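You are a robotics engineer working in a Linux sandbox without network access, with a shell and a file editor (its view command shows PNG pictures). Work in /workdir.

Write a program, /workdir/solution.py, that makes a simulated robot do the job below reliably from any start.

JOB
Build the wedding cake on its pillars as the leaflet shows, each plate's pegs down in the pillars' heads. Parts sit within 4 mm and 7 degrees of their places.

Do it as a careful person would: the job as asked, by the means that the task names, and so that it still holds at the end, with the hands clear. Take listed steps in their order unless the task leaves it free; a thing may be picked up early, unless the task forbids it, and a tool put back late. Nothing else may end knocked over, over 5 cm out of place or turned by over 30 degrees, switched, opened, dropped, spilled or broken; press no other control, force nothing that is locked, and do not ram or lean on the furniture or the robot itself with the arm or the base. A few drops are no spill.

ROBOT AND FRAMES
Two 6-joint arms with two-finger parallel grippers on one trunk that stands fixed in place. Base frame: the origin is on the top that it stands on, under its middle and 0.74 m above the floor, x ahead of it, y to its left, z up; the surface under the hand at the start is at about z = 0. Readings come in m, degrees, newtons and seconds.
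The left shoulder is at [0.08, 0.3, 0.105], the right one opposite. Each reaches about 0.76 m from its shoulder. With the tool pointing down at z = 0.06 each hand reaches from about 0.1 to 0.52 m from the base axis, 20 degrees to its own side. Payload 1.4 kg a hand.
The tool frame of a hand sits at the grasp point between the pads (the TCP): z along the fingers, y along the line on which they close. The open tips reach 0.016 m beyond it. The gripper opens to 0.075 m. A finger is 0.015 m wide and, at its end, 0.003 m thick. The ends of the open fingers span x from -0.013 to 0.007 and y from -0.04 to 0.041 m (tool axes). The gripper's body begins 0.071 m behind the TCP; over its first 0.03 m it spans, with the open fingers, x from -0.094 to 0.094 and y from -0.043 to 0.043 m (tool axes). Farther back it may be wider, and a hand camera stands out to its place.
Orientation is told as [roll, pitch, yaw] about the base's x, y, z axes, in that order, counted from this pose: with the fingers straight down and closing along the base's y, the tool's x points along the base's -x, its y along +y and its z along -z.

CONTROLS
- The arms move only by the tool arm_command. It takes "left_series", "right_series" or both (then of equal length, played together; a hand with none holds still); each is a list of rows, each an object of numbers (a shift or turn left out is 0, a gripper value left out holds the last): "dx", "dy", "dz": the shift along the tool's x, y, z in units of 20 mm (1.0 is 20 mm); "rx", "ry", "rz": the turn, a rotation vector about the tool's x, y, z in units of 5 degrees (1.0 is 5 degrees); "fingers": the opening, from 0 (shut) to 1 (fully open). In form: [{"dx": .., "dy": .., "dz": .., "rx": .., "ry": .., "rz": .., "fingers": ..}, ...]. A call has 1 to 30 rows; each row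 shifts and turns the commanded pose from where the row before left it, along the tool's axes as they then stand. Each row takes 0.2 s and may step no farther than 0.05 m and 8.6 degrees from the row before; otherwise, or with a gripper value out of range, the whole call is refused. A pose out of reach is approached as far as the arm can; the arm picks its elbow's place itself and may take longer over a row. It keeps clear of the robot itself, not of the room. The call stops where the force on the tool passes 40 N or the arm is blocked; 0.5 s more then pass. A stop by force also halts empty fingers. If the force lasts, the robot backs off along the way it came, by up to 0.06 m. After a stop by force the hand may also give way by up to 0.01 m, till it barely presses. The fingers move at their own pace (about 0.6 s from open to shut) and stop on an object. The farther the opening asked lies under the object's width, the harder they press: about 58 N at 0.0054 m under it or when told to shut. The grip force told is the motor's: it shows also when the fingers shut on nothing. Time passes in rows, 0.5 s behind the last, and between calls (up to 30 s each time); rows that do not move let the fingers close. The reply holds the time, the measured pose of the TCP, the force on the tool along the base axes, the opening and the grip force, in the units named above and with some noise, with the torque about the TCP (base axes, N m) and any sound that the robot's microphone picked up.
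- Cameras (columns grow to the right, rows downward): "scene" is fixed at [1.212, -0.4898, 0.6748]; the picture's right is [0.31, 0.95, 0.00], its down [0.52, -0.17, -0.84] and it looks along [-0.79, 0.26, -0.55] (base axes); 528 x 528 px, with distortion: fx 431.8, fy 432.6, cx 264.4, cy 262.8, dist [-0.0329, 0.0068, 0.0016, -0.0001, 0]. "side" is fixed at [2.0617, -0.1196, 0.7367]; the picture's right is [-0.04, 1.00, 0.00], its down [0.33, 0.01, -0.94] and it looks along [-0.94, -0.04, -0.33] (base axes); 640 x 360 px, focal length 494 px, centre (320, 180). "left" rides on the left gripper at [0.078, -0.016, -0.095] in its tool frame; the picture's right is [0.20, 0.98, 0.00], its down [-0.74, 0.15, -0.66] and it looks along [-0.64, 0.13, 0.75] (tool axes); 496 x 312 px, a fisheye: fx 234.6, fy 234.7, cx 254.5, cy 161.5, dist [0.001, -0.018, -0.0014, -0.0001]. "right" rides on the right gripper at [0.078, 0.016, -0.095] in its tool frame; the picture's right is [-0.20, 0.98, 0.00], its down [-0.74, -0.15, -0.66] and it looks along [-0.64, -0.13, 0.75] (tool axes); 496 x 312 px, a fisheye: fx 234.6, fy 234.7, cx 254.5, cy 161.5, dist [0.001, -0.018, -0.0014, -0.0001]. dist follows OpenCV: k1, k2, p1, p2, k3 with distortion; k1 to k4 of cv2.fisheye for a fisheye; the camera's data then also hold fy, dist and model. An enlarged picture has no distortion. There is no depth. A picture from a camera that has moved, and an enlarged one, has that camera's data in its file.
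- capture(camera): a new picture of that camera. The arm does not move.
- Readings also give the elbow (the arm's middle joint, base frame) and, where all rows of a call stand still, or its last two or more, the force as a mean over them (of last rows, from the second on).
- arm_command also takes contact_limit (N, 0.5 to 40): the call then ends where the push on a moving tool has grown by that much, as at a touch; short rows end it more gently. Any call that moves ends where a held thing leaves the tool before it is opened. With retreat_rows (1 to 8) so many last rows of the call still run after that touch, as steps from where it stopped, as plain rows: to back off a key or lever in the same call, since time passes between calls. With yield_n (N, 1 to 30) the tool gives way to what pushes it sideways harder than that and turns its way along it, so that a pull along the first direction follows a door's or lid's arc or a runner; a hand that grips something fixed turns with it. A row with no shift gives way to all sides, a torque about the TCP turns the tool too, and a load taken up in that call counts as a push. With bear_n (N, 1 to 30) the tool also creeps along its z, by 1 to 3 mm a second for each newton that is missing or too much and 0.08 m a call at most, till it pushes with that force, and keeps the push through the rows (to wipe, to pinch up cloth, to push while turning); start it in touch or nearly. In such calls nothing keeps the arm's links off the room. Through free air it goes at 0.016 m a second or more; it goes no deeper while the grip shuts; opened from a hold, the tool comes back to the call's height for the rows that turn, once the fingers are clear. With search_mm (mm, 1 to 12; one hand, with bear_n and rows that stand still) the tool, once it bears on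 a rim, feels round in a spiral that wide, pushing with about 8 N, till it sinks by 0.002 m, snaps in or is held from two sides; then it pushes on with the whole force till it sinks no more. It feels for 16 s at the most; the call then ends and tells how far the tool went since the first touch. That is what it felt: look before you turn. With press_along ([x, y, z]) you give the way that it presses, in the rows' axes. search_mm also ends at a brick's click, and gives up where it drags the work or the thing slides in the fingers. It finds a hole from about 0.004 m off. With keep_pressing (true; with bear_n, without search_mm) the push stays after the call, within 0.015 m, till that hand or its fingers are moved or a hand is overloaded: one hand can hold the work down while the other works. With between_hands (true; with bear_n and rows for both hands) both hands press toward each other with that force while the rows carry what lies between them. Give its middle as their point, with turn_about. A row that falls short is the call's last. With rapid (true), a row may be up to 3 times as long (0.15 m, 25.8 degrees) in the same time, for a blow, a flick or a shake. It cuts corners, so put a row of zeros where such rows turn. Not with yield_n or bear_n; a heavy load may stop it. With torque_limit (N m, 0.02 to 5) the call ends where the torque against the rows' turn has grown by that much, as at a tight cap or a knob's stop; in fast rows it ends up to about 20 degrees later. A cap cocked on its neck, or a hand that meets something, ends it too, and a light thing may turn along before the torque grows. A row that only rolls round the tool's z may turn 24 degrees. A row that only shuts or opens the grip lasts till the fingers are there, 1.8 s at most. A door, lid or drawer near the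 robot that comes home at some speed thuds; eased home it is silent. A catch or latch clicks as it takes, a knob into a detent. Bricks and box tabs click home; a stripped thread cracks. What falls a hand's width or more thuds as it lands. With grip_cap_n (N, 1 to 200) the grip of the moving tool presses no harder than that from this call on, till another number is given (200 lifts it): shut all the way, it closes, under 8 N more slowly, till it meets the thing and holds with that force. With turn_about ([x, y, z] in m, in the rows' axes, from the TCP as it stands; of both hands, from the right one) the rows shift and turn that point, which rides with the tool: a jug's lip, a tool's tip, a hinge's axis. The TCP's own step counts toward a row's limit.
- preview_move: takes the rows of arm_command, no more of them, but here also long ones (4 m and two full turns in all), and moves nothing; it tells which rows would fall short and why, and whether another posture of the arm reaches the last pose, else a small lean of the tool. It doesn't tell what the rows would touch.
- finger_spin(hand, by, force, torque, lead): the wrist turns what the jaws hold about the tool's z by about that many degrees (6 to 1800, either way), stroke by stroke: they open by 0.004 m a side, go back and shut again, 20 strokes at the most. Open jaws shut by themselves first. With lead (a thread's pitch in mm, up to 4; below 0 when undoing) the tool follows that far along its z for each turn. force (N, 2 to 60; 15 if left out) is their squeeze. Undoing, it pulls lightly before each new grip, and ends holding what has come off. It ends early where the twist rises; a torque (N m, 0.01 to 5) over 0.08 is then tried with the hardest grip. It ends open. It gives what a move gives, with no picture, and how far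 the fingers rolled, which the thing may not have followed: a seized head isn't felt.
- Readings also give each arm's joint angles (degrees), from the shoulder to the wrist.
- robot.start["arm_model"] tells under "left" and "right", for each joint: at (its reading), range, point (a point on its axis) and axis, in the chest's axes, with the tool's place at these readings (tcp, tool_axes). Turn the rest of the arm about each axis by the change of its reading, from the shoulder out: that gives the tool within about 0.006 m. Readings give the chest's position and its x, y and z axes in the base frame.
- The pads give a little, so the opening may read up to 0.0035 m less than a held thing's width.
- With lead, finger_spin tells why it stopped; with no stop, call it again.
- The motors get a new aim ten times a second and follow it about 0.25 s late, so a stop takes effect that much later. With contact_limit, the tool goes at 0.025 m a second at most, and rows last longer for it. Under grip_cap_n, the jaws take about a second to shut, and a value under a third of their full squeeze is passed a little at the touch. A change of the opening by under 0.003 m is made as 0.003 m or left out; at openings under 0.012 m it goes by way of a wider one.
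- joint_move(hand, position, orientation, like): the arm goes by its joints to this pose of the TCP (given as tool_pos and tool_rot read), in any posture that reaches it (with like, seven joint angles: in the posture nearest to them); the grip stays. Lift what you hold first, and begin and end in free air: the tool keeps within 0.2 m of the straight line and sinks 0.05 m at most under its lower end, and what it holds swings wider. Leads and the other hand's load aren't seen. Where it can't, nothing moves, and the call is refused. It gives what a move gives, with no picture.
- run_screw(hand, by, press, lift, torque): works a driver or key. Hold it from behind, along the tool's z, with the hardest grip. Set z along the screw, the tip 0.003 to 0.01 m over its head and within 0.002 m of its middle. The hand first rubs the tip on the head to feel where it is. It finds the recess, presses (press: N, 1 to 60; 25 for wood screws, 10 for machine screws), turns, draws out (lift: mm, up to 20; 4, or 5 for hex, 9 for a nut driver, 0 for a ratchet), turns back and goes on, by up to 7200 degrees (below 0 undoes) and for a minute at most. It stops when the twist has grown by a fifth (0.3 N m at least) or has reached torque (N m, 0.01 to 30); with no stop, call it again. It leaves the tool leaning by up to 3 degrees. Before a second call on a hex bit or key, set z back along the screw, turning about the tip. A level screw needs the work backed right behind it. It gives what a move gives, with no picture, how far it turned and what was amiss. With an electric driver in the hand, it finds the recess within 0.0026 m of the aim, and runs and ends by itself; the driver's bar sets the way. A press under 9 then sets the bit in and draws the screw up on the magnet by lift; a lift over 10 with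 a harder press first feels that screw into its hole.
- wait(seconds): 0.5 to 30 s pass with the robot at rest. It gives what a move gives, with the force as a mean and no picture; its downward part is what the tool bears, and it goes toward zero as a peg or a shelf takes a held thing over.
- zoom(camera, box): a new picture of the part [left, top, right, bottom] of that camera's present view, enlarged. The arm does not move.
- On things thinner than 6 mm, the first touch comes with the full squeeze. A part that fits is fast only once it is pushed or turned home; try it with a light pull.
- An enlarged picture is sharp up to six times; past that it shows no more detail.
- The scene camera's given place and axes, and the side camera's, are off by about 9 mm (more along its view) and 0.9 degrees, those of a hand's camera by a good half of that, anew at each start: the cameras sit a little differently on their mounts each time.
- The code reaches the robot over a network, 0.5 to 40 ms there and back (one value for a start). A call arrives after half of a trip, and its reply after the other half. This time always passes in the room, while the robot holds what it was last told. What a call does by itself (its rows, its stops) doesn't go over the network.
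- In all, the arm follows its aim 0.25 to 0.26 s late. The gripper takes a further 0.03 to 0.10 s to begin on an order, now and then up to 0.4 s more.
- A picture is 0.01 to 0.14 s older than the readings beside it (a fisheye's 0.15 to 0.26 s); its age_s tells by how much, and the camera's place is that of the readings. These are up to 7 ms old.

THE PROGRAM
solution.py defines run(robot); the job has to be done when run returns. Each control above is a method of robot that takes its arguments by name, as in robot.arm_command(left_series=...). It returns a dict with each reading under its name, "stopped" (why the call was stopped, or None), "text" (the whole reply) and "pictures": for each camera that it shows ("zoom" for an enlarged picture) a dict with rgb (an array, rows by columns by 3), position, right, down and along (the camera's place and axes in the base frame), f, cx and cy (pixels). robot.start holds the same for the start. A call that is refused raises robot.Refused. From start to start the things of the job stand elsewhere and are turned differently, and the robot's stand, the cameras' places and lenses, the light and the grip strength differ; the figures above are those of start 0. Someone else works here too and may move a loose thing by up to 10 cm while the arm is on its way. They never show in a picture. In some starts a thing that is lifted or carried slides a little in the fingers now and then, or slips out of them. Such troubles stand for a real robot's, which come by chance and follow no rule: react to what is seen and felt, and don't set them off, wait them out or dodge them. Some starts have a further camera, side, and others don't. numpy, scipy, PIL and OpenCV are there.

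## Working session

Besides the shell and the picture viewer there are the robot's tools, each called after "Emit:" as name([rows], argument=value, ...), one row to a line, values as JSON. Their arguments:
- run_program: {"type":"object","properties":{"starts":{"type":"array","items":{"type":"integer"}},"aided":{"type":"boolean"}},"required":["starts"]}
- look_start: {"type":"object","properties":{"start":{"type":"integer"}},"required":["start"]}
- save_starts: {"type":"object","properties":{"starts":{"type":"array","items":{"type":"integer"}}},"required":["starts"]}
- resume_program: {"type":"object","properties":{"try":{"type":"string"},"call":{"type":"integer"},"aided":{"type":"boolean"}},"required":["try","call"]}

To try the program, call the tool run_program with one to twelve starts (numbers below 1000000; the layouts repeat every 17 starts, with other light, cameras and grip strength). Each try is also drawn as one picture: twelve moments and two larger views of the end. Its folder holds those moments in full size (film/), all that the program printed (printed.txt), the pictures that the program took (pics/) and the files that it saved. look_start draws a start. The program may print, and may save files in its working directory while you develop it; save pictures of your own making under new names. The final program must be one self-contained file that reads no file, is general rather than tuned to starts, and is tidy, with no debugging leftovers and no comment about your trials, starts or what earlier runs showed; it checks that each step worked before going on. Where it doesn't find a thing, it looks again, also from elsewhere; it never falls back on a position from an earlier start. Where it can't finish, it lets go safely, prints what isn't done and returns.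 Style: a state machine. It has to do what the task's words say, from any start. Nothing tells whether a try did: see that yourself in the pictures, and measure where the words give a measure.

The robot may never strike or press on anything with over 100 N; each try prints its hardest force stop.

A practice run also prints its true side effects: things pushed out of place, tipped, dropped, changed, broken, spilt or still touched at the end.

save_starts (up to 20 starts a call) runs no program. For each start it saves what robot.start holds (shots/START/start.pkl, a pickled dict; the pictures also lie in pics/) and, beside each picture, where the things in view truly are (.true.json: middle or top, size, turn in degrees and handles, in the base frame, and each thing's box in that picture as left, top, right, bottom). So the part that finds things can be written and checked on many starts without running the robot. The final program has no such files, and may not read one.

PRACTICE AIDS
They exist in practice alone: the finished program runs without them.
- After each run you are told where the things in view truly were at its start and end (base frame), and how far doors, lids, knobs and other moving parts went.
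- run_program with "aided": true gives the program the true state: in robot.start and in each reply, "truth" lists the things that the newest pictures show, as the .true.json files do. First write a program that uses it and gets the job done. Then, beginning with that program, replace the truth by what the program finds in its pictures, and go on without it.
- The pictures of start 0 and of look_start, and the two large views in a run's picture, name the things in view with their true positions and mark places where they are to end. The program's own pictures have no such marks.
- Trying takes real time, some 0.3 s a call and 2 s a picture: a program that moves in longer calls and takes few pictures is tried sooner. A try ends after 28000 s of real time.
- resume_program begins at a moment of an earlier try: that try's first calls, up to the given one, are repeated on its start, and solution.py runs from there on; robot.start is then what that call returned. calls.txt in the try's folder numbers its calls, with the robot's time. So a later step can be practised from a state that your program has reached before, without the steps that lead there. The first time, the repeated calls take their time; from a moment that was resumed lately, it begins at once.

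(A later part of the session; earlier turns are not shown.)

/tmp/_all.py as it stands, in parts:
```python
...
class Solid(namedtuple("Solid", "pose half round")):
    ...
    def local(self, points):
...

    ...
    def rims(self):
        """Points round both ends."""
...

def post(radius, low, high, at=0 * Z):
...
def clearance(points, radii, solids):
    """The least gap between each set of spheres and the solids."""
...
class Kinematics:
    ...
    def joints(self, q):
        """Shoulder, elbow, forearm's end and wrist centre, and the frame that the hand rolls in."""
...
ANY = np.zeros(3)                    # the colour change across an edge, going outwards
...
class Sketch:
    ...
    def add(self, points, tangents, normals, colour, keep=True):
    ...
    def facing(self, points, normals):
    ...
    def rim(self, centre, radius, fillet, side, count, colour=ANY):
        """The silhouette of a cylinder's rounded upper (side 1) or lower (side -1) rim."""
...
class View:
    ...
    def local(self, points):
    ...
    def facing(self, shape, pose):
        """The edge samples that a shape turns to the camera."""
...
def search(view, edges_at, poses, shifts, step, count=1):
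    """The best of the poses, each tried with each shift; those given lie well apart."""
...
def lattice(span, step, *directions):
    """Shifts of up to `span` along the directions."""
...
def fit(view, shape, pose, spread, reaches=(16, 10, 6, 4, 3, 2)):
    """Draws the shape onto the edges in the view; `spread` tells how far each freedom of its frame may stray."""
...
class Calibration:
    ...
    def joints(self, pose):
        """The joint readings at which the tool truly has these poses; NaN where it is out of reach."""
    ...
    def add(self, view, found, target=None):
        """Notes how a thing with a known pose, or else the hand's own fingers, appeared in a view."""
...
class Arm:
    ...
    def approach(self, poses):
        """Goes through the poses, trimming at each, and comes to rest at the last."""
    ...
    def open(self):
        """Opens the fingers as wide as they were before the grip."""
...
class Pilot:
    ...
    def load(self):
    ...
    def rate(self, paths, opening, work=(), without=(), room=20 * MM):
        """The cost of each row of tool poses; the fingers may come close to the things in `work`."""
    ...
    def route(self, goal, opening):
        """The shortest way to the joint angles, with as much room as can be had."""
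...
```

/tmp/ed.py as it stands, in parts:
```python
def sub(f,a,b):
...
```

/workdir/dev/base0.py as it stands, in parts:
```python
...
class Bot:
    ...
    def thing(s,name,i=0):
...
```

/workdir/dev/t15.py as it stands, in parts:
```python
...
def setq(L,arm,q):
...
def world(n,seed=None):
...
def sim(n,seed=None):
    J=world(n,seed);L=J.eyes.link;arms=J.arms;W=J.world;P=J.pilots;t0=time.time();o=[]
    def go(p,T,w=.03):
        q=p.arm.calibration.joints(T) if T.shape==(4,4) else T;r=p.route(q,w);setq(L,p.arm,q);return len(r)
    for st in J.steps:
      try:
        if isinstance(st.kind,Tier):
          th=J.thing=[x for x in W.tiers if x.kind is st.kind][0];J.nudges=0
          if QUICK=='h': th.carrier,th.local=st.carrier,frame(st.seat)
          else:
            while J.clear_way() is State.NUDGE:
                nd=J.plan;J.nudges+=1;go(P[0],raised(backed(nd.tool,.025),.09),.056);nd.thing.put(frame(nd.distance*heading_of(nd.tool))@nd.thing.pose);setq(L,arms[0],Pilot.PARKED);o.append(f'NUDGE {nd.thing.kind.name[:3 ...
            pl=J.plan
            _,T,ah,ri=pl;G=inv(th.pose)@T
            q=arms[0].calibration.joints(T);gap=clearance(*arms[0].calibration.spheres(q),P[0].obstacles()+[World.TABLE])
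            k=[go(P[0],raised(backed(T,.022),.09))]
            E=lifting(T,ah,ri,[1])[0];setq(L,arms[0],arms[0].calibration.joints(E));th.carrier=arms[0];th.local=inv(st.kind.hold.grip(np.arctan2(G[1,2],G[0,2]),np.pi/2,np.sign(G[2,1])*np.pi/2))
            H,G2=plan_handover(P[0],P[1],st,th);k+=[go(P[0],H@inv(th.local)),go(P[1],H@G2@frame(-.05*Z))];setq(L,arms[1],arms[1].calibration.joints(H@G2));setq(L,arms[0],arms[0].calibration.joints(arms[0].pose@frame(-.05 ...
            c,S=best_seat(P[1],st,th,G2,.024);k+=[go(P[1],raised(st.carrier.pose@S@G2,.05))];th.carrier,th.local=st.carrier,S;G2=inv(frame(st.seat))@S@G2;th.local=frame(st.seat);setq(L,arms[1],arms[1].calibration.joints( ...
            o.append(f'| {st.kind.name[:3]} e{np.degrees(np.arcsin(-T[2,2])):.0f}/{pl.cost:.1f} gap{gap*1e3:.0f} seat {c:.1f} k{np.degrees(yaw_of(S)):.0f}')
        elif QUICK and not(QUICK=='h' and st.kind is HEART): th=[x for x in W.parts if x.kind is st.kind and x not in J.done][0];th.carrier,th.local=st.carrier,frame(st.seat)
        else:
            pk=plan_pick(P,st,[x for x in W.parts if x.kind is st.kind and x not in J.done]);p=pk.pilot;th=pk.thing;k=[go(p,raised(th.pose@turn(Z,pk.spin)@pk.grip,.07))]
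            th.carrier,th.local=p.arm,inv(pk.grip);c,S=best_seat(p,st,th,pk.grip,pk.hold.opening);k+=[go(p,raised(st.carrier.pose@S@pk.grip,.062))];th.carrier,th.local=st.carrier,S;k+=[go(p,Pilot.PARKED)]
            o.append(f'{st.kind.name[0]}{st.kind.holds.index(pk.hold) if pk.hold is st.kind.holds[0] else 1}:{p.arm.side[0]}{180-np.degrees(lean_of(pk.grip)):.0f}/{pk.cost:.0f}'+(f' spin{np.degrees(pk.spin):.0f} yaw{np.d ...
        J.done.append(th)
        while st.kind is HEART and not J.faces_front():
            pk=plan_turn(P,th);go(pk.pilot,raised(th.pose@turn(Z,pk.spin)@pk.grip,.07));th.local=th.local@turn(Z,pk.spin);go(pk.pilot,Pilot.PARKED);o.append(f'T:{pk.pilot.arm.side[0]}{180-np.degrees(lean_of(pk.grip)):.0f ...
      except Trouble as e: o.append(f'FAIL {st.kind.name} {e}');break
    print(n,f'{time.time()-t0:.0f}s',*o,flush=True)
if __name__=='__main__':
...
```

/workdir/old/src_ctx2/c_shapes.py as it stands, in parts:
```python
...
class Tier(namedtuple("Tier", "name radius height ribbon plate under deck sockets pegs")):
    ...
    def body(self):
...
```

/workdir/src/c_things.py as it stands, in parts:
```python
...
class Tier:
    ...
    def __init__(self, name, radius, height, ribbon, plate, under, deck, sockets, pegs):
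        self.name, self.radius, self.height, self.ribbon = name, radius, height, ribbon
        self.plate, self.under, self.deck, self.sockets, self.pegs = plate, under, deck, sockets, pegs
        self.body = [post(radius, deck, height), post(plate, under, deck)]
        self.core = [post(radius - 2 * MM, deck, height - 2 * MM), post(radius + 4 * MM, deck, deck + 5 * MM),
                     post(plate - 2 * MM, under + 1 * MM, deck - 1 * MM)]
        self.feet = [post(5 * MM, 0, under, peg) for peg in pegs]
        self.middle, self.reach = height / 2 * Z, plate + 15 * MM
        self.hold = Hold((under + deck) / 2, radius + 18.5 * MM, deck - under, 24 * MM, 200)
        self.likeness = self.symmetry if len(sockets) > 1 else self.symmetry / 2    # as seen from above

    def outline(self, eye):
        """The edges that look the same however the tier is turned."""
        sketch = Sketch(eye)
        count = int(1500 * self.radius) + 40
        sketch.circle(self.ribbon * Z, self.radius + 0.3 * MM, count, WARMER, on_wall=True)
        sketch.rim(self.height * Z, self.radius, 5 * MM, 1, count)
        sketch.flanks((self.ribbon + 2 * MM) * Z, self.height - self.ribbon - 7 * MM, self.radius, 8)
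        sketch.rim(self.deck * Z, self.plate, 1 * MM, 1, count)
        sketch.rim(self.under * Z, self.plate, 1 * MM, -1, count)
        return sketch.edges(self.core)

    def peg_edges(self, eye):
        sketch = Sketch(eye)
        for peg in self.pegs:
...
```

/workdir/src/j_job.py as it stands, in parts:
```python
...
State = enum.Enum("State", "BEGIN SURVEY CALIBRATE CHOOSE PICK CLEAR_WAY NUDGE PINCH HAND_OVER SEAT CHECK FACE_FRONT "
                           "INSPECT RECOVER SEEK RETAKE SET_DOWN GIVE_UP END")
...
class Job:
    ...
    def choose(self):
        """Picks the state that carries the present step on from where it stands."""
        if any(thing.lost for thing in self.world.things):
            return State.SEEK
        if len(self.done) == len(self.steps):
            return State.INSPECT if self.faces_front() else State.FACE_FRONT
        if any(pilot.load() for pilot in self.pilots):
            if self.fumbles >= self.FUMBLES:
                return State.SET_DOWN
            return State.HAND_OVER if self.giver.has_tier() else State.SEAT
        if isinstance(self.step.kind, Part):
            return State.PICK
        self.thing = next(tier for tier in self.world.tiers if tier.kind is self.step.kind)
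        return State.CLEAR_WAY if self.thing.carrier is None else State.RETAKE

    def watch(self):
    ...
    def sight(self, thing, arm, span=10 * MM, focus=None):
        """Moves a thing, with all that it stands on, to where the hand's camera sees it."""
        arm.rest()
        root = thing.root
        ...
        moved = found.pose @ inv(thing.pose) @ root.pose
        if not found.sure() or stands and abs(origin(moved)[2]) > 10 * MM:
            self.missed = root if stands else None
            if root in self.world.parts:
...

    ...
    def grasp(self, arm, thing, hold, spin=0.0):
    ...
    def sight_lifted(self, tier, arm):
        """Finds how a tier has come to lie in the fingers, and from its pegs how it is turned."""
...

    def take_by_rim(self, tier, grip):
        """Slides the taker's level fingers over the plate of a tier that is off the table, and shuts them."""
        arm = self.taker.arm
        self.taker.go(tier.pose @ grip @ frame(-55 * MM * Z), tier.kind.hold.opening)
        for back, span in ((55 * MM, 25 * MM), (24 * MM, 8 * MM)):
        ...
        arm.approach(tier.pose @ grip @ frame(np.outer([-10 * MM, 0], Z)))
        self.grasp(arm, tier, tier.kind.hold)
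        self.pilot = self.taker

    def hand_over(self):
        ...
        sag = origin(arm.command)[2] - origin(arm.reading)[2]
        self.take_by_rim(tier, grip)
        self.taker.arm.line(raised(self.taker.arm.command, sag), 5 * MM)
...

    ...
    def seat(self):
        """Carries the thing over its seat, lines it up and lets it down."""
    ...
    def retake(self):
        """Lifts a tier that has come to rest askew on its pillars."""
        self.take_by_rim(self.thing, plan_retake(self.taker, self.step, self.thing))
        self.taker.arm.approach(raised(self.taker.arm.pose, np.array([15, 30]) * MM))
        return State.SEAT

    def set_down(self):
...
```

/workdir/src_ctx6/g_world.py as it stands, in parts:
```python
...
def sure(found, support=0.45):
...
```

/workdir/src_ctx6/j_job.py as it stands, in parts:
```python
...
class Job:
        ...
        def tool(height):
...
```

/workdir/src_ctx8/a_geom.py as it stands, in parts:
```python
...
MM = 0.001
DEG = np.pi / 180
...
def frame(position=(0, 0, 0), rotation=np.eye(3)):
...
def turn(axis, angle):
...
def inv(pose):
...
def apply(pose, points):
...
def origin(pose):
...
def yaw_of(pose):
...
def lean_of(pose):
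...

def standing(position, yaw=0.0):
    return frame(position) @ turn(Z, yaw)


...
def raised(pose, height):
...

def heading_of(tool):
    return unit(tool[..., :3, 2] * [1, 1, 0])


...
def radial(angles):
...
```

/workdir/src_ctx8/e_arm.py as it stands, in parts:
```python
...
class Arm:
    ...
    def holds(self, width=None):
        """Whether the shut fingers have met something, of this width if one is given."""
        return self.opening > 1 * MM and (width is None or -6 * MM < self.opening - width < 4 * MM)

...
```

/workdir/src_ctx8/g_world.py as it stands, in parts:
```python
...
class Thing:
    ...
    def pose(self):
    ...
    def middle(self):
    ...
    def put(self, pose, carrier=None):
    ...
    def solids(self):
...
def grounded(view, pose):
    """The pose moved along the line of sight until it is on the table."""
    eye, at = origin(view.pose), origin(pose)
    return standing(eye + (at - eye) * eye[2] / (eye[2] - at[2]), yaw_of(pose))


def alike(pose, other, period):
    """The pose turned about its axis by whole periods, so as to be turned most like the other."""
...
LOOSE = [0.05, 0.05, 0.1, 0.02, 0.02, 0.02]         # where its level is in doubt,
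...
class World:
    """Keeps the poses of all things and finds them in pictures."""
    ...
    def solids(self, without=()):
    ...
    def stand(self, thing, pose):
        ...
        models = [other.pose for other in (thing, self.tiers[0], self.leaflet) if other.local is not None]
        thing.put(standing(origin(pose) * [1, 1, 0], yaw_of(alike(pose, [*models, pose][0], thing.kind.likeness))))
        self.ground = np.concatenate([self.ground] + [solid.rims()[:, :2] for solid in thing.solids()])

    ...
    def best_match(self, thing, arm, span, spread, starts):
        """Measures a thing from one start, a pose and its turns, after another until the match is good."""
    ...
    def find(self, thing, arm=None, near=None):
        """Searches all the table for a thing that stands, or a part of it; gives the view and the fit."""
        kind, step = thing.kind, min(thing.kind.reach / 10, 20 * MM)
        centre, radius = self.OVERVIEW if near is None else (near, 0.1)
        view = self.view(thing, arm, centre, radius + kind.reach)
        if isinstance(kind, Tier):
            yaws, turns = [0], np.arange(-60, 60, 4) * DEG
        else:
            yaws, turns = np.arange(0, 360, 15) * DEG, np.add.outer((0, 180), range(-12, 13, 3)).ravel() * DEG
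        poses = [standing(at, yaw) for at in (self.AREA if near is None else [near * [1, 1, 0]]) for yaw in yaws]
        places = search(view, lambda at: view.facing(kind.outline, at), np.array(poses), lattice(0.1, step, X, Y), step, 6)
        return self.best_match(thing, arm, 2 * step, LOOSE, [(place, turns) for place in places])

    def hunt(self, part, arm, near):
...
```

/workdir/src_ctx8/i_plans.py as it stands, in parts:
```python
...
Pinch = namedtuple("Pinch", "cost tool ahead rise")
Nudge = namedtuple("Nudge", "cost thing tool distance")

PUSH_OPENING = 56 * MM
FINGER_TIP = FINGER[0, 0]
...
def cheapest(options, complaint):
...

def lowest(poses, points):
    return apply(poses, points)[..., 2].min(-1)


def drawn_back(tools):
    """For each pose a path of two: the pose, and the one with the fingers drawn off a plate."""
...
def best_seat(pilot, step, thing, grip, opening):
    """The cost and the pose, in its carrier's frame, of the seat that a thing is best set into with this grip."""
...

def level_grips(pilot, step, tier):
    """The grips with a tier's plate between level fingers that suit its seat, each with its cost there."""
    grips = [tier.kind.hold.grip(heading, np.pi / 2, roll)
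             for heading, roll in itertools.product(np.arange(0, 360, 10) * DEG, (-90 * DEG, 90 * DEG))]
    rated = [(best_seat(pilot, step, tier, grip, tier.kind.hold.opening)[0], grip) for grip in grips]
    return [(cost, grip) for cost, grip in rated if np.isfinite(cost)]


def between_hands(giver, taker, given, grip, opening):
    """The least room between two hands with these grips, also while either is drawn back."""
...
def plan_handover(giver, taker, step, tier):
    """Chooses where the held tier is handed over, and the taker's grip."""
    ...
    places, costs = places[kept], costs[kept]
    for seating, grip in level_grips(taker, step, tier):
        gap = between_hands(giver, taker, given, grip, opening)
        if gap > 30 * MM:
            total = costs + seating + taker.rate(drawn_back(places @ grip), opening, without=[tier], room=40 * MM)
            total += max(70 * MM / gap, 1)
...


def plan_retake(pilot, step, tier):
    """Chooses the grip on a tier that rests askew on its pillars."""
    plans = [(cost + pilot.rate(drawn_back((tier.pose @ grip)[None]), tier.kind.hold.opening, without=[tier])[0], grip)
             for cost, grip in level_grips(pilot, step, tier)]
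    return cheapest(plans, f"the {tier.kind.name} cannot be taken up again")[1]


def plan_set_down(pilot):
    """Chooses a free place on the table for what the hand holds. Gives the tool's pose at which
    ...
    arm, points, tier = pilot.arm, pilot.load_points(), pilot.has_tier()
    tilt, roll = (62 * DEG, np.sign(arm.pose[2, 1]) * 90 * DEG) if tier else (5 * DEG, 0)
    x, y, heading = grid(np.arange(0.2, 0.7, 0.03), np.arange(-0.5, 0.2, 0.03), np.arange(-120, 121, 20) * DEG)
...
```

View /tmp/m.png

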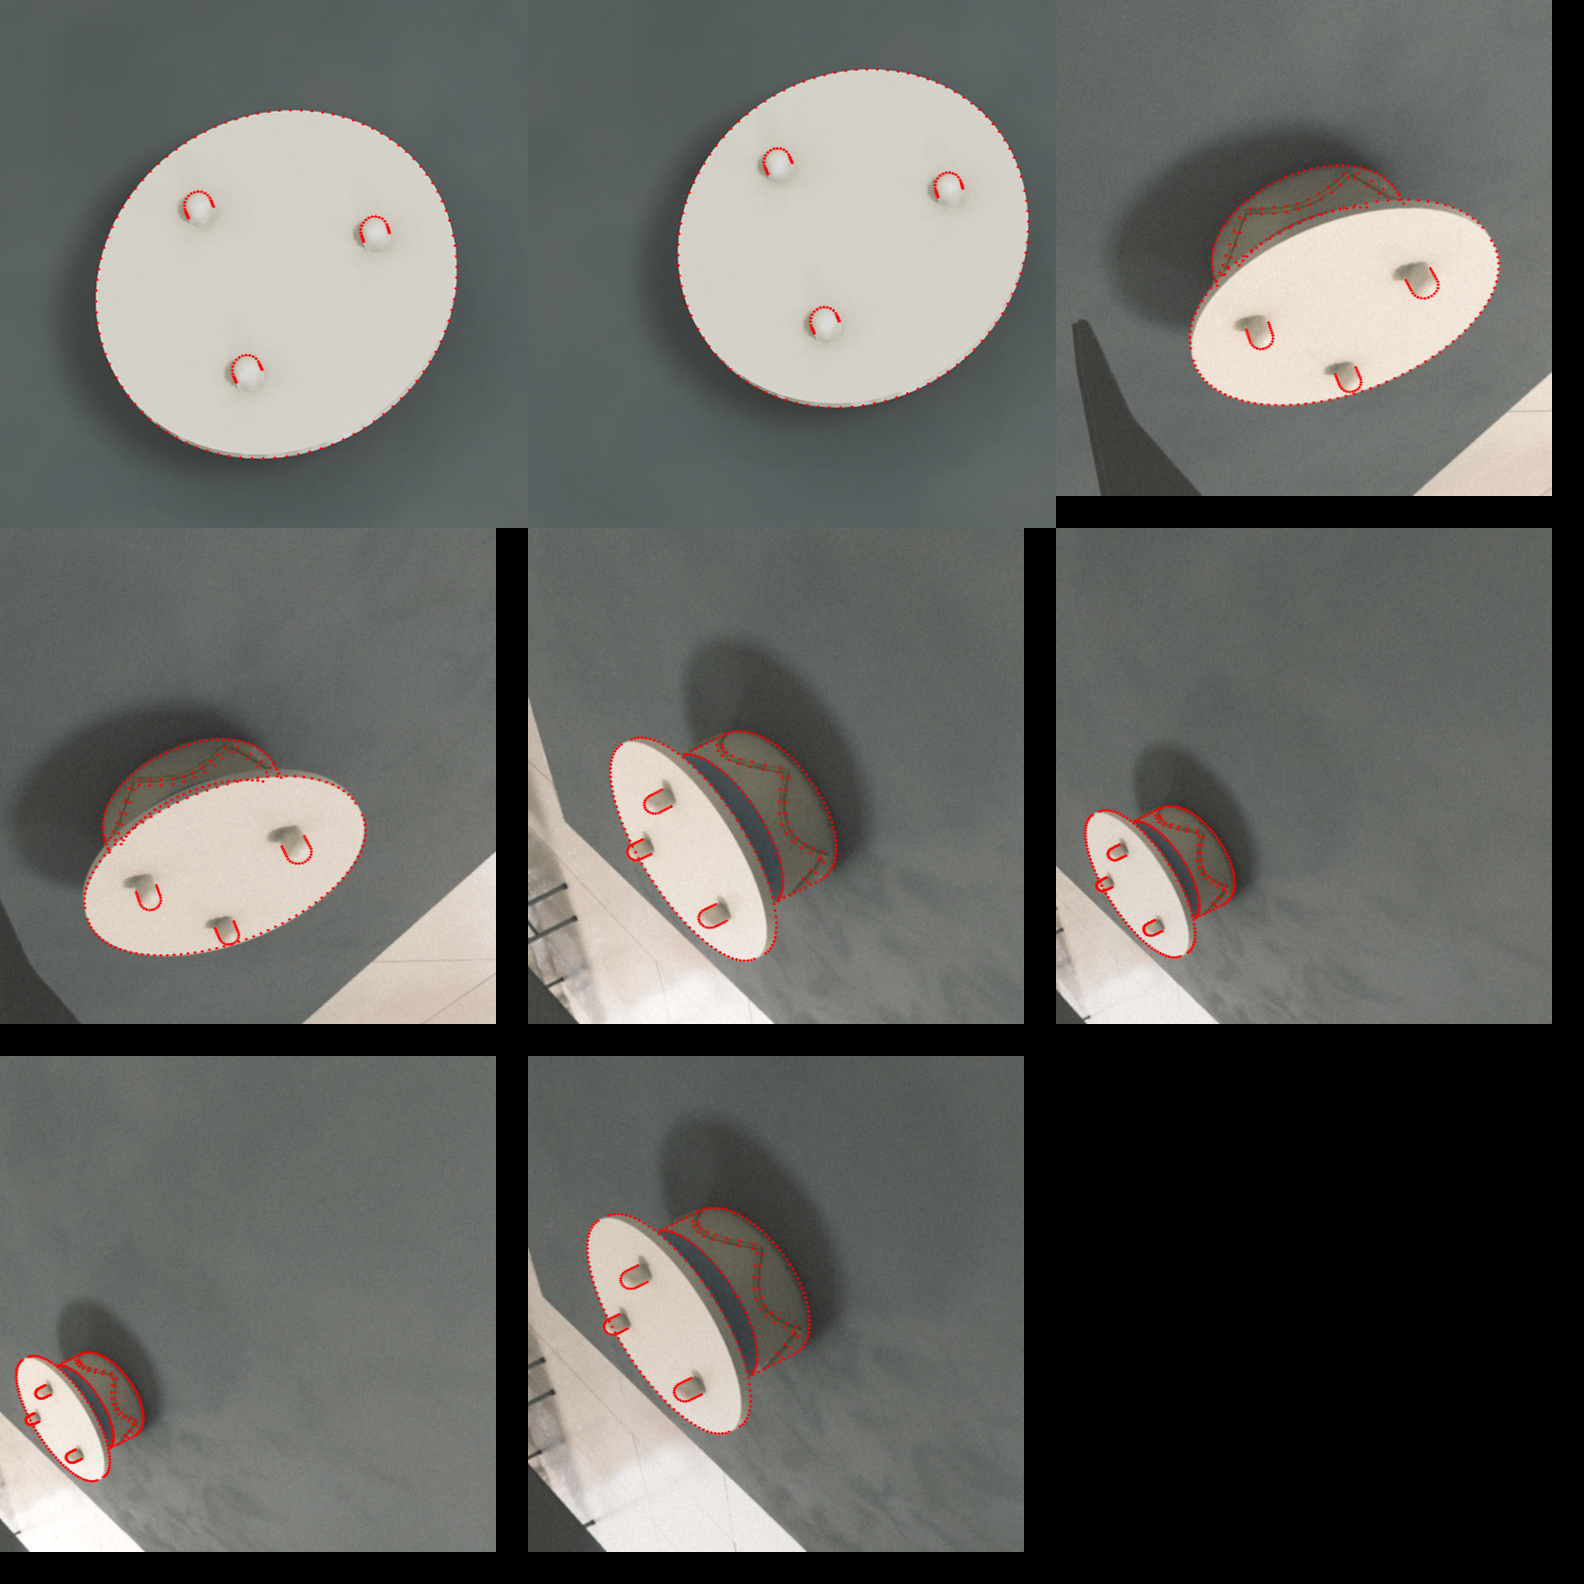

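```bash
cd /workdir; python3 - <<'E'
exec(open('/tmp/ed.py').read())
# geometry helper
sub('i_plans.py','''def lowest(poses, points):
    return apply(poses, points)[..., 2].min(-1)


''','')
sub('a_geom.py','''def heading_of(tool):''','''def lowest(poses, points):
    return apply(poses, points)[..., 2].min(-1)


def heading_of(tool):''')
sub('a_geom.py','''def standing(position, yaw=0.0):''','''def toppled(pose):
    return lean_of(pose) > 12 * DEG


def standing(position, yaw=0.0):''')
# tier model
sub('c_things.py','''        self.likeness = self.symmetry if len(sockets) > 1 else self.symmetry / 2    # as seen from above
''','''        self.likeness = self.symmetry if len(sockets) > 1 else self.symmetry / 2    # as seen from above
        leans = turn(X, np.array([np.pi, np.arctan2(height - deck, radius - plate)]))
        self.overturned, self.sidelong = raised(leans, -lowest(leans, np.r_[self.body[0].rims(), self.body[1].rims()]))
''')
sub('c_things.py','''        sketch.rim(self.under * Z, self.plate, 1 * MM, -1, count)
''','''        sketch.rim(self.under * Z, self.plate, 1 * MM, -1, count)
        out = radial(np.arange(count) * 2 * np.pi / count)
        crease = self.plate * out + self.under * Z
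        sketch.add(crease, np.cross(Z, out), out, ANY, np.minimum(sketch.facing(crease, out), sketch.facing(crease, -Z)) > 0.3)
''')
# world
sub('g_world.py','''    """The pose moved along the line of sight until it is on the table."""
    eye, at = origin(view.pose), origin(pose)
    return standing(eye + (at - eye) * eye[2] / (eye[2] - at[2]), yaw_of(pose))
''','''    """The pose, if it is upright, moved along the line of sight until it is on the table."""
    eye, at = origin(view.pose), origin(pose)
    return pose if toppled(pose) else standing(eye + (at - eye) * eye[2] / (eye[2] - at[2]), yaw_of(pose))
''')
sub('g_world.py','''        thing.put(standing(origin(pose) * [1, 1, 0], yaw_of(alike(pose, [*models, pose][0], thing.kind.likeness))))
''','''        yaw = yaw_of(alike(pose, [*models, pose][0], thing.kind.likeness))
        thing.put(pose if toppled(pose) else standing(origin(pose) * [1, 1, 0], yaw))
''')
sub('g_world.py','''        """Searches all the table for a thing that stands, or a part of it; gives the view and the fit."""
        kind, step = thing.kind, min(thing.kind.reach / 10, 20 * MM)
        centre, radius = self.OVERVIEW if near is None else (near, 0.1)
        view = self.view(thing, arm, centre, radius + kind.reach)
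        if isinstance(kind, Tier):
            yaws, turns = [0], np.arange(-60, 60, 4) * DEG
        else:
            yaws, turns = np.arange(0, 360, 15) * DEG, np.add.outer((0, 180), range(-12, 13, 3)).ravel() * DEG
        poses = [standing(at, yaw) for at in (self.AREA if near is None else [near * [1, 1, 0]]) for yaw in yaws]
        places = search(view, lambda at: view.facing(kind.outline, at), np.array(poses), lattice(0.1, step, X, Y), step, 6)
        return self.best_match(thing, arm, 2 * step, LOOSE, [(place, turns) for place in places])
''','''        """Searches all the table, or a part of it, for a thing that stands, or for a tier that
        may have fallen over; gives the view and the fit."""
        kind, step = thing.kind, min(thing.kind.reach / 10, 20 * MM)
        centre, radius = self.OVERVIEW if near is None else (near, 0.1)
        view, headings = self.view(thing, arm, centre, radius + kind.reach), turn(Z, np.arange(0, 360, 15) * DEG)
        if isinstance(kind, Tier):
            fallen = thing.lost or thing.local is not None and toppled(thing.local)
            rests = [headings[:1]] + [kind.overturned[None], headings @ kind.sidelong] * bool(fallen)
            turns = np.arange(-60, 60, 4) * DEG
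        else:
            rests, turns = [headings], np.add.outer((0, 180), range(-12, 13, 3)).ravel() * DEG

        def starts():
            for rest in rests:
                poses = np.concatenate([frame(at) @ rest for at in (self.AREA if near is None else [near * [1, 1, 0]])])
                for place in search(view, lambda at: view.facing(kind.outline, at), poses, lattice(0.1, step, X, Y),
                                    step, 6 // len(rests) + 1):
                    yield place, turns

        return self.best_match(thing, arm, 2 * step, LOOSE, starts())
''')
# plans
sub('i_plans.py','''Nudge = namedtuple("Nudge", "cost thing tool distance")
''','''Nudge = namedtuple("Nudge", "cost thing tool distance")
Retake = namedtuple("Retake", "cost pilot grip slope")          # the fingers slope against the plate
''')
sub('i_plans.py','''def level_grips(pilot, step, tier):
    """The grips with a tier's plate between level fingers that suit its seat, each with its cost there."""
    grips = [tier.kind.hold.grip(heading, np.pi / 2, roll)
             for heading, roll in itertools.product(np.arange(0, 360, 10) * DEG, (-90 * DEG, 90 * DEG))]
    rated = [(best_seat(pilot, step, tier, grip, tier.kind.hold.opening)[0], grip) for grip in grips]
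    return [(cost, grip) for cost, grip in rated if np.isfinite(cost)]
''','''def rim_grips(pilot, step, tier):
    """The grips with a tier's plate flat between the fingers, each with its cost at the seat."""
    grips = [tier.kind.hold.grip(heading, np.pi / 2, roll)
             for heading, roll in itertools.product(np.arange(0, 360, 10) * DEG, (-90 * DEG, 90 * DEG))]
    return [(best_seat(pilot, step, tier, grip, tier.kind.hold.opening)[0], grip) for grip in grips]
''')
sub('i_plans.py','''    for seating, grip in level_grips(taker, step, tier):
        gap = between_hands(giver, taker, given, grip, opening)
        if gap > 30 * MM:
''','''    for seating, grip in rim_grips(taker, step, tier):
        gap = between_hands(giver, taker, given, grip, opening)
        if gap > 30 * MM and np.isfinite(seating):
''')
sub('i_plans.py','''def plan_retake(pilot, step, tier):
    """Chooses the grip on a tier that rests askew on its pillars."""
    plans = [(cost + pilot.rate(drawn_back((tier.pose @ grip)[None]), tier.kind.hold.opening, without=[tier])[0], grip)
             for cost, grip in level_grips(pilot, step, tier)]
    return cheapest(plans, f"the {tier.kind.name} cannot be taken up again")[1]
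''','''def plan_retake(giver, taker, step, tier):
    """Chooses the arm and the grip for a tier that rests askew on its pillars or has fallen over."""
    slopes, plans = np.radians([0] if tier.carrier else range(-24, 25, 6)), []
    for (seating, grip), pilot in itertools.product(rim_grips(taker, step, tier), (giver, taker)):
        tools = tier.pose @ grip @ turn(X, slopes)
        paths = np.concatenate([drawn_back(tools), raised(tools[:, None], np.array([0.5, 1]) * lift_of(tier))], 1)
        costs = pilot.rate(paths, tier.kind.hold.opening, without=[tier], room=12 * MM) + 10 * np.abs(slopes)
        costs += min(seating, 20) if pilot is taker else 8
        plans.append(Retake(costs.min(), pilot, grip, slopes[costs.argmin()]))
    return cheapest(plans, f"the {tier.kind.name} cannot be taken up again")


def lift_of(tier):
    return 40 * MM if tier.carrier else 120 * MM
''')
sub('i_plans.py','''(62 * DEG, np.sign(arm.pose[2, 1]) * 90 * DEG) if tier''','''(62 * DEG, np.sign(pilot.load()[0].local[1, 2]) * 90 * DEG) if tier''')
# job
sub('j_job.py','''        return State.CLEAR_WAY if self.thing.carrier is None else State.RETAKE
''','''        return State.RETAKE if self.thing.carrier or toppled(self.thing.pose) else State.CLEAR_WAY
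''')
sub('j_job.py','''        if not found.sure() or stands and abs(origin(moved)[2]) > 10 * MM:
''','''        if not found.sure() or stands and not toppled(moved) and abs(origin(moved)[2]) > 10 * MM:
''')
sub('j_job.py','''    def take_by_rim(self, tier, grip):
        """Slides the taker's level fingers over the plate of a tier that is off the table, and shuts them."""
        arm = self.taker.arm
        self.taker.go(''','''    def take_by_rim(self, pilot, tier, grip):
        """Slides the fingers over the rim of a tier's plate that is off the table, and shuts them."""
        arm = pilot.arm
        pilot.go(''')
sub('j_job.py','''        self.grasp(arm, tier, tier.kind.hold)
        self.pilot = self.taker
''','''        self.grasp(arm, tier, tier.kind.hold)
        self.pilot = pilot
''')
sub('j_job.py','self.take_by_rim(tier, grip)','self.take_by_rim(self.taker, tier, grip)')
sub('j_job.py','''        """Lifts a tier that has come to rest askew on its pillars."""
        self.take_by_rim(self.thing, plan_retake(self.taker, self.step, self.thing))
        self.taker.arm.approach(raised(self.taker.arm.pose, np.array([15, 30]) * MM))
        return State.SEAT
''','''        """Lifts a tier that has come to rest askew on its pillars, or has fallen over."""
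        tier, lift = self.thing, lift_of(self.thing)
        _, pilot, grip, slope = plan_retake(self.giver, self.taker, self.step, tier)
        self.take_by_rim(pilot, tier, grip @ turn(X, slope))
        tier.local = turn(X, slope) @ tier.local
        pilot.arm.approach(raised(pilot.arm.pose, np.array([0.3, 1]) * lift))
        self.sight_lifted(tier, pilot.arm)
        return State.CHOOSE
''')
E
cd dev; python3 t32.py; cat > t33.py <<'E'
from t15 import *
def trial(n,which,seed):
    J=world(n);W=J.world;P=J.pilots;rng=np.random.default_rng(seed);k=4 if which==1 else 8;L=J.eyes.link
    for st in J.steps[:k]:
        th=[x for x in W.things if x.kind is st.kind and x not in J.done][0];th.carrier,th.local=st.carrier,frame(st.seat);J.done.append(th)
    th=W.tiers[which];p0=origin(th.pose);st=J.step;mode=rng.integers(2) if which==2 else 0
    while 1:
        T=standing(p0+rng.uniform(0,.2)*radial(np.array(rng.uniform(0,7))),rng.uniform(0,7))@(th.kind.sidelong if mode else th.kind.overturned)@turn(Z,rng.uniform(0,7));th.put(T)
        pts=np.r_[th.solids()[0].rims(),th.solids()[1].rims()]
        if clearance(pts,0,W.solids([th])+[World.MAST,post(.07,0,1,np.array([.06,-.3,0]))])>.003 and th.middle[:2].sum()<.47: break
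    t0=time.time();o=[n,th.kind.name,'side' if mode else 'over',th.middle.round(2)]
    def go(p,T,w=.024):
        q=p.arm.calibration.joints(T) if T.shape==(4,4) else T;r=p.route(q,w);setq(L,p.arm,q);return len(r)
    try:
        c,p,g,s=plan_retake(*P,st,th);tool=T@g@turn(X,s);o+=[p.arm.side,round(c,1),'slope',round(np.degrees(s)),'down',round(np.degrees(np.arcsin(-tool[2,2])))]
        o+=[go(p,tool@frame(-.055*Z))];setq(L,p.arm,p.arm.calibration.joints(raised(tool,.12)));th.carrier,th.local=p.arm,inv(g)
        if p is P[0]: H,G2=plan_handover(*P,st,th);o+=['HO',go(p,H@inv(th.local))]
        else:
            c,S=best_seat(p,st,th,g,.024)
            if np.isfinite(c): o+=['seat',go(p,raised(st.carrier.pose@S@g,.05))]
            else: p.arm.wide=.024;a,b=plan_set_down(p);o+=['down',go(p,raised(a,.06))]
    except Trouble as e: o.append(f'FAIL {e}')
    print(*o,f'{time.time()-t0:.0f}s',flush=True)
for n in range(int(sys.argv[1]),int(sys.argv[2])):
    for w,s in ((1,0),(2,1),(2,2)): trial(n,w,n*10+s)
E
(python3 t33.py 0 8 > /tmp/a.txt 2>&1 &) ; timeout 500 python3 t33.py 8 16; cat /tmp/a.txt
```

```text
46/124_seek_top_tier_scene.pkl 0.83 187 1.0 [ 614.2 -390.7   63.7] yaw -45.2 lean 179.96 | outline 0.89 115 [ 614.2 -390.7   63.7] yaw -48.0 lean 179.94
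46/126_seek_top_tier_scene.pkl 0.86 186 0.99 [ 614.1 -390.7   63.6] yaw -45.2 lean 179.90 | outline 0.91 115 [ 614.2 -390.7   63.7] yaw -44.0 lean 179.95
46/130_seek_top_tier_right.pkl 0.7 314 1.0 [ 611.6 -389.4   61.7] yaw -45.1 lean 179.49 | outline 0.7 203 [ 611.6 -389.5   61.4] yaw -44.0 lean 179.41
46/131_seek_top_tier_right.pkl 0.71 313 1.0 [ 611.6 -389.5   61.7] yaw -45.2 lean 179.50 | outline 0.66 203 [ 611.6 -389.5   61.6] yaw -44.0 lean 179.53
46/136_seek_top_tier_right.pkl 0.78 355 1.0 [ 612.4 -391.4   59.5] yaw -45.3 lean 179.50 | outline 0.74 239 [ 612.9 -391.3   59.2] yaw -44.0 lean 179.54
46/137_seek_top_tier_right.pkl 0.75 355 1.0 [ 613.1 -391.3   59.1] yaw -45.3 lean 179.58 | outline 0.72 239 [ 613.4 -391.2   59. ] yaw -44.0 lean 179.53
46/138_seek_top_tier_right.pkl 0.83 353 0.99 [ 613.6 -391.4   58.9] yaw -45.2 lean 179.43 | outline 0.82 239 [ 613.7 -391.4   58.9] yaw -44.0 lean 179.49
46/141_seek_top_tier_right.pkl 0.76 355 1.0 [ 612.2 -391.6   59.6] yaw -45.3 lean 179.50 | outline 0.73 239 [ 612.4 -391.6   59.5] yaw -44.0 lean 179.52
8 middle tier over [ 0.66 -0.21  0.03] left 4.9 slope 0 down 0 1 seat 2 3s
8 top tier over [ 0.49 -0.44  0.03] right 13.2 slope 12 down 12 2 HO 3 10s
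8 top tier side [ 0.44 -0.43  0.05] right 9.7 slope 0 down 50 1 HO 2 10s
9 middle tier over [ 0.61 -0.35  0.03] right 13.2 slope 18 down 18 1 HO 3 11s
9 top tier side [ 0.63 -0.49  0.05] right 10.9 slope -6 down 25 1 HO 1 9s
9 top tier over [ 0.43 -0.4   0.03] right 15.0 slope -24 down 24 2 HO 2 14s
10 middle tier over [ 0.67 -0.2   0.03] left 6.7 slope 0 down 0 1 seat 2 4s
10 top tier over [ 0.52 -0.48  0.03] right 12.3 slope 12 down 12 2 HO 3 12s
10 top tier over [ 0.57 -0.49  0.03] right 12.1 slope 12 down 12 1 HO 2 9s
11 middle tier over [ 0.66 -0.31  0.03] right 13.8 slope 12 down 12 1 HO 2 10s
11 top tier over [ 0.47 -0.44  0.03] right 12.7 slope -12 down 12 2 HO 3 14s
11 top tier over [ 0.63 -0.54  0.03] right 11.0 slope -6 down 6 1 HO 3 12s
12 middle tier over [ 0.5  -0.35  0.03] FAIL the middle tier cannot be taken up again 3s
12 top tier over [ 0.43 -0.45  0.03] right 19.5 slope -24 down 24 1 HO 2 10s
12 top tier side [ 0.38 -0.41  0.05] FAIL the top tier cannot be taken up again 2s
13 middle tier over [ 0.66 -0.21  0.03] left 6.7 slope 0 down 0 1 seat 2 5s
13 top tier over [ 0.33 -0.43  0.03] FAIL the top tier cannot be taken up again 4s
13 top tier side [ 0.5  -0.53  0.05] right 11.1 slope 0 down 41 1 HO 1 10s
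14 middle tier over [ 0.64 -0.26  0.03] left 6.3 slope 6 down 6 1 seat 2 4s
14 top tier over [ 0.66 -0.4   0.03] right 11.0 slope 6 down 6 1 HO 1 8s
14 top tier over [ 0.45 -0.42  0.03] right 12.8 slope -12 down 12 2 HO 2 15s
15 middle tier over [ 0.62 -0.32  0.03] right 12.9 slope 12 down 12 1 HO 2 13s
15 top tier side [ 0.43 -0.51  0.05] right 9.8 slope 0 down 61 1 HO 1 9s
15 top tier side [ 0.48 -0.4   0.05] right 9.8 slope 0 down 59 1 HO 2 9s
0 middle tier over [ 0.7  -0.26  0.03] left 8.9 slope 6 down 6 1 seat 2 3s
0 top tier over [ 0.56 -0.23  0.03] left 10.5 slope 0 down 0 1 seat 3 3s
0 top tier side [ 0.53 -0.45  0.05] right 13.8 slope 18 down 42 1 HO 1 9s
1 middle tier over [ 0.69 -0.25  0.03] left 6.0 slope 6 down 6 1 seat 2 4s
1 top tier over [ 0.61 -0.28  0.03] right 11.4 slope 6 down 6 1 HO 1 8s
1 top tier side [ 0.52 -0.2   0.05] right 11.0 slope 6 down 20 1 HO 1 8s
2 middle tier over [ 0.57 -0.3   0.03] FAIL the middle tier cannot be taken up again 2s
2 top tier over [ 0.5  -0.54  0.03] right 12.3 slope -12 down 12 1 HO 3 9s
2 top tier side [ 0.48 -0.39  0.05] right 10.1 slope 0 down 64 1 HO 2 11s
3 middle tier over [ 0.56 -0.27  0.03] left 6.4 slope 6 down 6 1 seat 3 5s
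3 top tier side [ 0.45 -0.37  0.05] right 9.6 slope 0 down 55 1 HO 2 10s
3 top tier side [ 0.38 -0.32  0.05] FAIL the top tier cannot be taken up again 3s
4 middle tier over [ 0.67 -0.48  0.03] right 12.1 slope -12 down 12 1 HO 3 10s
4 top tier side [ 0.56 -0.32  0.05] right 10.9 slope -6 down 56 1 HO 1 10s
4 top tier over [ 0.56 -0.44  0.03] right 13.9 slope -18 down 18 1 HO 2 13s
5 middle tier over [ 0.8  -0.39  0.03] right 12.1 slope -12 down 12 1 HO 3 9s
5 top tier over [ 0.47 -0.38  0.03] FAIL the top tier cannot be taken up again 2s
5 top tier side [ 0.67 -0.41  0.05] right 9.7 slope 0 down 34 1 HO 2 10s
6 middle tier over [ 0.71 -0.31  0.03] right 12.1 slope 12 down 12 1 HO 2 9s
6 top tier over [ 0.62 -0.27  0.03] right 11.1 slope 6 down 6 1 HO 2 11s
6 top tier over [ 0.57 -0.51  0.03] right 12.1 slope 12 down 12 1 HO 2 10s
7 middle tier over [ 0.65 -0.38  0.03] right 12.8 slope 12 down 12 1 HO 2 9s
7 top tier side [ 0.52 -0.5   0.05] right 11.0 slope -6 down 60 1 HO 1 9s
7 top tier side [ 0.51 -0.44  0.05] right 14.3 slope 24 down 47 1 HO 1 9s
```

```bash
cd /workdir; grep -h "play3 0 right" runs/01[789]*/log.txt | awk '{print $(NF-1)}' | sort -n | uniq -c | tr '\n' ';'; echo; grep -h "PLAN PINCH" runs/019*/log.txt | cut -c1-60
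```

```text
      3 0.0043;      3 0.0044;      1 0.0045;     10 0.0046;      3 0.0047;      3 0.0048;      1 0.0049;      1 0.005;      5 0.0051;      2 0.0052;      1 0.0053;      1 0.0054;      2 0.0055;      2 0.0056;      2 0.0057;      1 0.0058;      2 0.0059;      2 0.0061;      2 0.0062;      1 0.0065;      2 0.0066;      1 0.0067;      1 0.0068;      2 0.0069;      2 0.007;      1 0.0071;      2 0.0073;      2 0.0074;      1 0.0076;      1 0.0077;      1 0.0078;      2 0.0081;      1 0.0082;      1 0.0096;
    PLAN PINCH 5.1 slope 30.0 head 52.0 up 0.9 (np.float64(0
    PLAN PINCH 5.2 slope 30.0 head -28.0 up 0.9 (np.float64(
    PLAN PINCH 5.2 slope 30.0 head 8.0 up 0.9 (np.float64(0.
    PLAN PINCH 4.9 slope 30.0 head -16.0 up 0.9 (np.float64(
    PLAN PINCH 5.2 slope 30.0 head -4.0 up 0.9 (np.float64(0
    PLAN PINCH 5.1 slope 30.0 head -76.0 up -0.9 (np.float64
    PLAN PINCH 5.0 slope 30.0 head 40.0 up 0.9 (np.float64(0
    PLAN PINCH 5.2 slope 30.0 head -84.0 up -0.9 (np.float64
    PLAN PINCH 5.7 slope 25.0 head 52.0 up 0.9 (np.float64(0
    PLAN PINCH 7.5 slope 30.0 head -28.0 up -0.9 (np.float64
    PLAN PINCH 5.1 slope 30.0 head 16.0 up 0.9 (np.float64(0
    PLAN PINCH 4.8 slope 30.0 head -24.0 up -0.9 (np.float64
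    PLAN PINCH 5.5 slope 30.0 head -4.0 up 0.9 (np.float64(0
    PLAN PINCH 5.1 slope 30.0 head -20.0 up -0.9 (np.float64
    PLAN PINCH 5.1 slope 30.0 head 0.0 up 0.9 (np.float64(0.
    PLAN PINCH 4.8 slope 30.0 head -24.0 up -0.9 (np.float64
    PLAN PINCH 5.1 slope 30.0 head 12.0 up 0.9 (np.float64(0
    PLAN PINCH 4.9 slope 30.0 head -20.0 up -0.9 (np.float64
    PLAN PINCH 5.3 slope 30.0 head -20.0 up 0.9 (np.float64(
    PLAN PINCH 4.8 slope 30.0 head -24.0 up -0.9 (np.float64
    PLAN PINCH 5.3 slope 25.0 head -48.0 up -0.9 (np.float64
    PLAN PINCH 5.5 slope 25.0 head -40.0 up -0.9 (np.float64
    PLAN PINCH 5.5 slope 30.0 head -32.0 up 0.9 (np.float64(
    PLAN PINCH 5.3 slope 30.0 head -24.0 up 0.9 (np.float64(
    PLAN PINCH 5.5 slope 30.0 head -32.0 up 0.9 (np.float64(
```

```bash
cd /workdir; python3 - <<'E'
exec(open('/tmp/ed.py').read())
sub('i_plans.py','''Retake = namedtuple("Retake", "cost pilot grip slope")          # the fingers slope against the plate
''','''Retake = namedtuple("Retake", "cost pilot grip sloped")         # sloped: the grip while the fingers are open
''')
sub('i_plans.py','''    slopes, plans = np.radians([0] if tier.carrier else range(-24, 25, 6)), []
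    for (seating, grip), pilot in itertools.product(rim_grips(taker, step, tier), (giver, taker)):
        tools = tier.pose @ grip @ turn(X, slopes)
        paths = np.concatenate([drawn_back(tools), raised(tools[:, None], np.array([0.5, 1]) * lift_of(tier))], 1)
        costs = pilot.rate(paths, tier.kind.hold.opening, without=[tier], room=12 * MM) + 10 * np.abs(slopes)
        costs += min(seating, 20) if pilot is taker else 8
        plans.append(Retake(costs.min(), pilot, grip, slopes[costs.argmin()]))
''','''    slopes, opening, plans = np.radians([0] if tier.carrier else range(-36, 37, 6)), tier.kind.hold.opening, []
    tips = frame(np.outer(FINGER_TIP - opening / 2 * np.abs(np.sin(slopes)), Z)) @ turn(X, slopes)
    for (seating, grip), pilot in itertools.product(rim_grips(taker, step, tier), (giver, taker)):
        sloped = grip @ tips @ frame(-FINGER_TIP * Z)
        tools = tier.pose @ sloped
        paths = np.concatenate([drawn_back(tools), raised(tools[:, None], np.array([0.5, 1]) * lift_of(tier))], 1)
        costs = pilot.rate(paths, opening, without=[tier], room=12 * MM) + 20 * np.abs(slopes)
        costs += min(seating, 20) if pilot is taker else 8
        plans.append(Retake(costs.min(), pilot, grip, sloped[costs.argmin()]))
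''')
sub('j_job.py','''        _, pilot, grip, slope = plan_retake(self.giver, self.taker, self.step, tier)
        self.take_by_rim(pilot, tier, grip @ turn(X, slope))
        tier.local = turn(X, slope) @ tier.local
''','''        _, pilot, grip, sloped = plan_retake(self.giver, self.taker, self.step, tier)
        self.take_by_rim(pilot, tier, sloped)
        tier.local = inv(grip)
''')
sub('e_arm.py','-6 * MM < self.opening - width < 4 * MM)','abs(self.opening - width) < 6 * MM)')
E
cd dev; sed -i 's/c,p,g,s=plan_retake(\*P,st,th);tool=T@g@turn(X,s);/c,p,g,s=plan_retake(*P,st,th);tool=T@s;s=apart(g,s)[1];/' t33.py
(python3 t33.py 0 8 > /tmp/a.txt 2>&1 &) ; timeout 500 python3 t33.py 8 16; sleep 20; cat /tmp/a.txt
```

```text
8 middle tier over [ 0.66 -0.21  0.03] left 4.9 slope 0 down 0 1 seat 2 4s
8 top tier over [ 0.49 -0.44  0.03] right 15.4 slope 12 down 12 2 HO 3 11s
8 top tier side [ 0.44 -0.43  0.05] right 9.7 slope 0 down 50 1 HO 2 10s
9 middle tier over [ 0.61 -0.35  0.03] right 16.3 slope 18 down 18 1 HO 2 11s
9 top tier side [ 0.63 -0.49  0.05] right 11.9 slope 6 down 25 1 HO 1 10s
9 top tier over [ 0.43 -0.4   0.03] right 19.2 slope 24 down 24 2 HO 3 11s
10 middle tier over [ 0.67 -0.2   0.03] left 6.7 slope 0 down 0 1 seat 2 4s
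10 top tier over [ 0.52 -0.48  0.03] right 14.3 slope 12 down 12 2 HO 3 12s
10 top tier over [ 0.57 -0.49  0.03] right 13.4 slope 6 down 6 1 HO 2 9s
11 middle tier over [ 0.66 -0.31  0.03] right 16.6 slope 12 down 12 1 HO 2 11s
11 top tier over [ 0.47 -0.44  0.03] right 14.7 slope 12 down 12 2 HO 3 14s
11 top tier over [ 0.63 -0.54  0.03] right 12.1 slope 6 down 6 1 HO 3 11s
12 middle tier over [ 0.5  -0.35  0.03] right 22.5 slope 36 down 36 1 HO 3 10s
12 top tier over [ 0.43 -0.45  0.03] right 20.4 slope 30 down 30 1 HO 2 9s
12 top tier side [ 0.38 -0.41  0.05] right 22.2 slope 30 down 62 1 HO 2 10s
13 middle tier over [ 0.66 -0.21  0.03] left 6.7 slope 0 down 0 1 seat 2 4s
13 top tier over [ 0.33 -0.43  0.03] left 19.2 slope 24 down 24 3 FAIL there is no clear way for the left arm 12s
13 top tier side [ 0.5  -0.53  0.05] right 11.1 slope 0 down 41 1 HO 1 8s
14 middle tier over [ 0.64 -0.26  0.03] left 7.4 slope 6 down 6 1 seat 2 4s
14 top tier over [ 0.66 -0.4   0.03] right 12.1 slope 6 down 6 1 HO 1 9s
14 top tier over [ 0.45 -0.42  0.03] right 15.4 slope 12 down 12 2 HO 2 14s
15 middle tier over [ 0.62 -0.32  0.03] right 14.3 slope 12 down 12 1 HO 2 10s
15 top tier side [ 0.43 -0.51  0.05] right 9.8 slope 0 down 61 1 HO 1 6s
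15 top tier side [ 0.48 -0.4   0.05] right 9.8 slope 0 down 59 1 HO 2 7s
0 middle tier over [ 0.7  -0.26  0.03] left 9.8 slope 6 down 6 1 seat 2 4s
0 top tier over [ 0.56 -0.23  0.03] left 10.5 slope 0 down 0 1 seat 3 4s
0 top tier side [ 0.53 -0.45  0.05] right 16.7 slope 18 down 42 1 HO 1 10s
1 middle tier over [ 0.69 -0.25  0.03] left 6.7 slope 0 down 0 1 seat 2 4s
1 top tier over [ 0.61 -0.28  0.03] right 12.4 slope 6 down 6 1 HO 1 9s
1 top tier side [ 0.52 -0.2   0.05] right 12.1 slope 6 down 20 1 HO 1 8s
2 middle tier over [ 0.57 -0.3   0.03] right 20.6 slope 24 down 24 1 HO 3 10s
2 top tier over [ 0.5  -0.54  0.03] right 14.3 slope 12 down 12 2 HO 2 10s
2 top tier side [ 0.48 -0.39  0.05] right 10.1 slope 0 down 64 1 HO 2 10s
3 middle tier over [ 0.56 -0.27  0.03] left 6.8 slope 0 down 0 1 seat 3 3s
3 top tier side [ 0.45 -0.37  0.05] right 9.6 slope 0 down 55 1 HO 2 10s
3 top tier side [ 0.38 -0.32  0.05] right 22.3 slope 36 down 57 1 HO 2 10s
4 middle tier over [ 0.67 -0.48  0.03] right 14.2 slope 12 down 12 1 HO 3 10s
4 top tier side [ 0.56 -0.32  0.05] right 11.9 slope 6 down 56 1 HO 1 9s
4 top tier over [ 0.56 -0.44  0.03] right 16.8 slope 12 down 12 2 HO 3 11s
5 middle tier over [ 0.8  -0.39  0.03] right 14.2 slope 12 down 12 1 HO 2 8s
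5 top tier over [ 0.47 -0.38  0.03] FAIL the top tier cannot be taken up again 2s
5 top tier side [ 0.67 -0.41  0.05] right 9.7 slope 0 down 34 1 HO 2 9s
6 middle tier over [ 0.71 -0.31  0.03] right 14.2 slope 12 down 12 1 HO 2 9s
6 top tier over [ 0.62 -0.27  0.03] right 12.1 slope 6 down 6 1 HO 2 10s
6 top tier over [ 0.57 -0.51  0.03] right 14.2 slope 12 down 12 1 HO 2 9s
7 middle tier over [ 0.65 -0.38  0.03] right 14.3 slope 12 down 12 1 HO 2 9s
7 top tier side [ 0.52 -0.5   0.05] right 12.0 slope 6 down 60 1 HO 1 8s
7 top tier side [ 0.51 -0.44  0.05] right 18.6 slope 24 down 47 1 HO 1 9s
```

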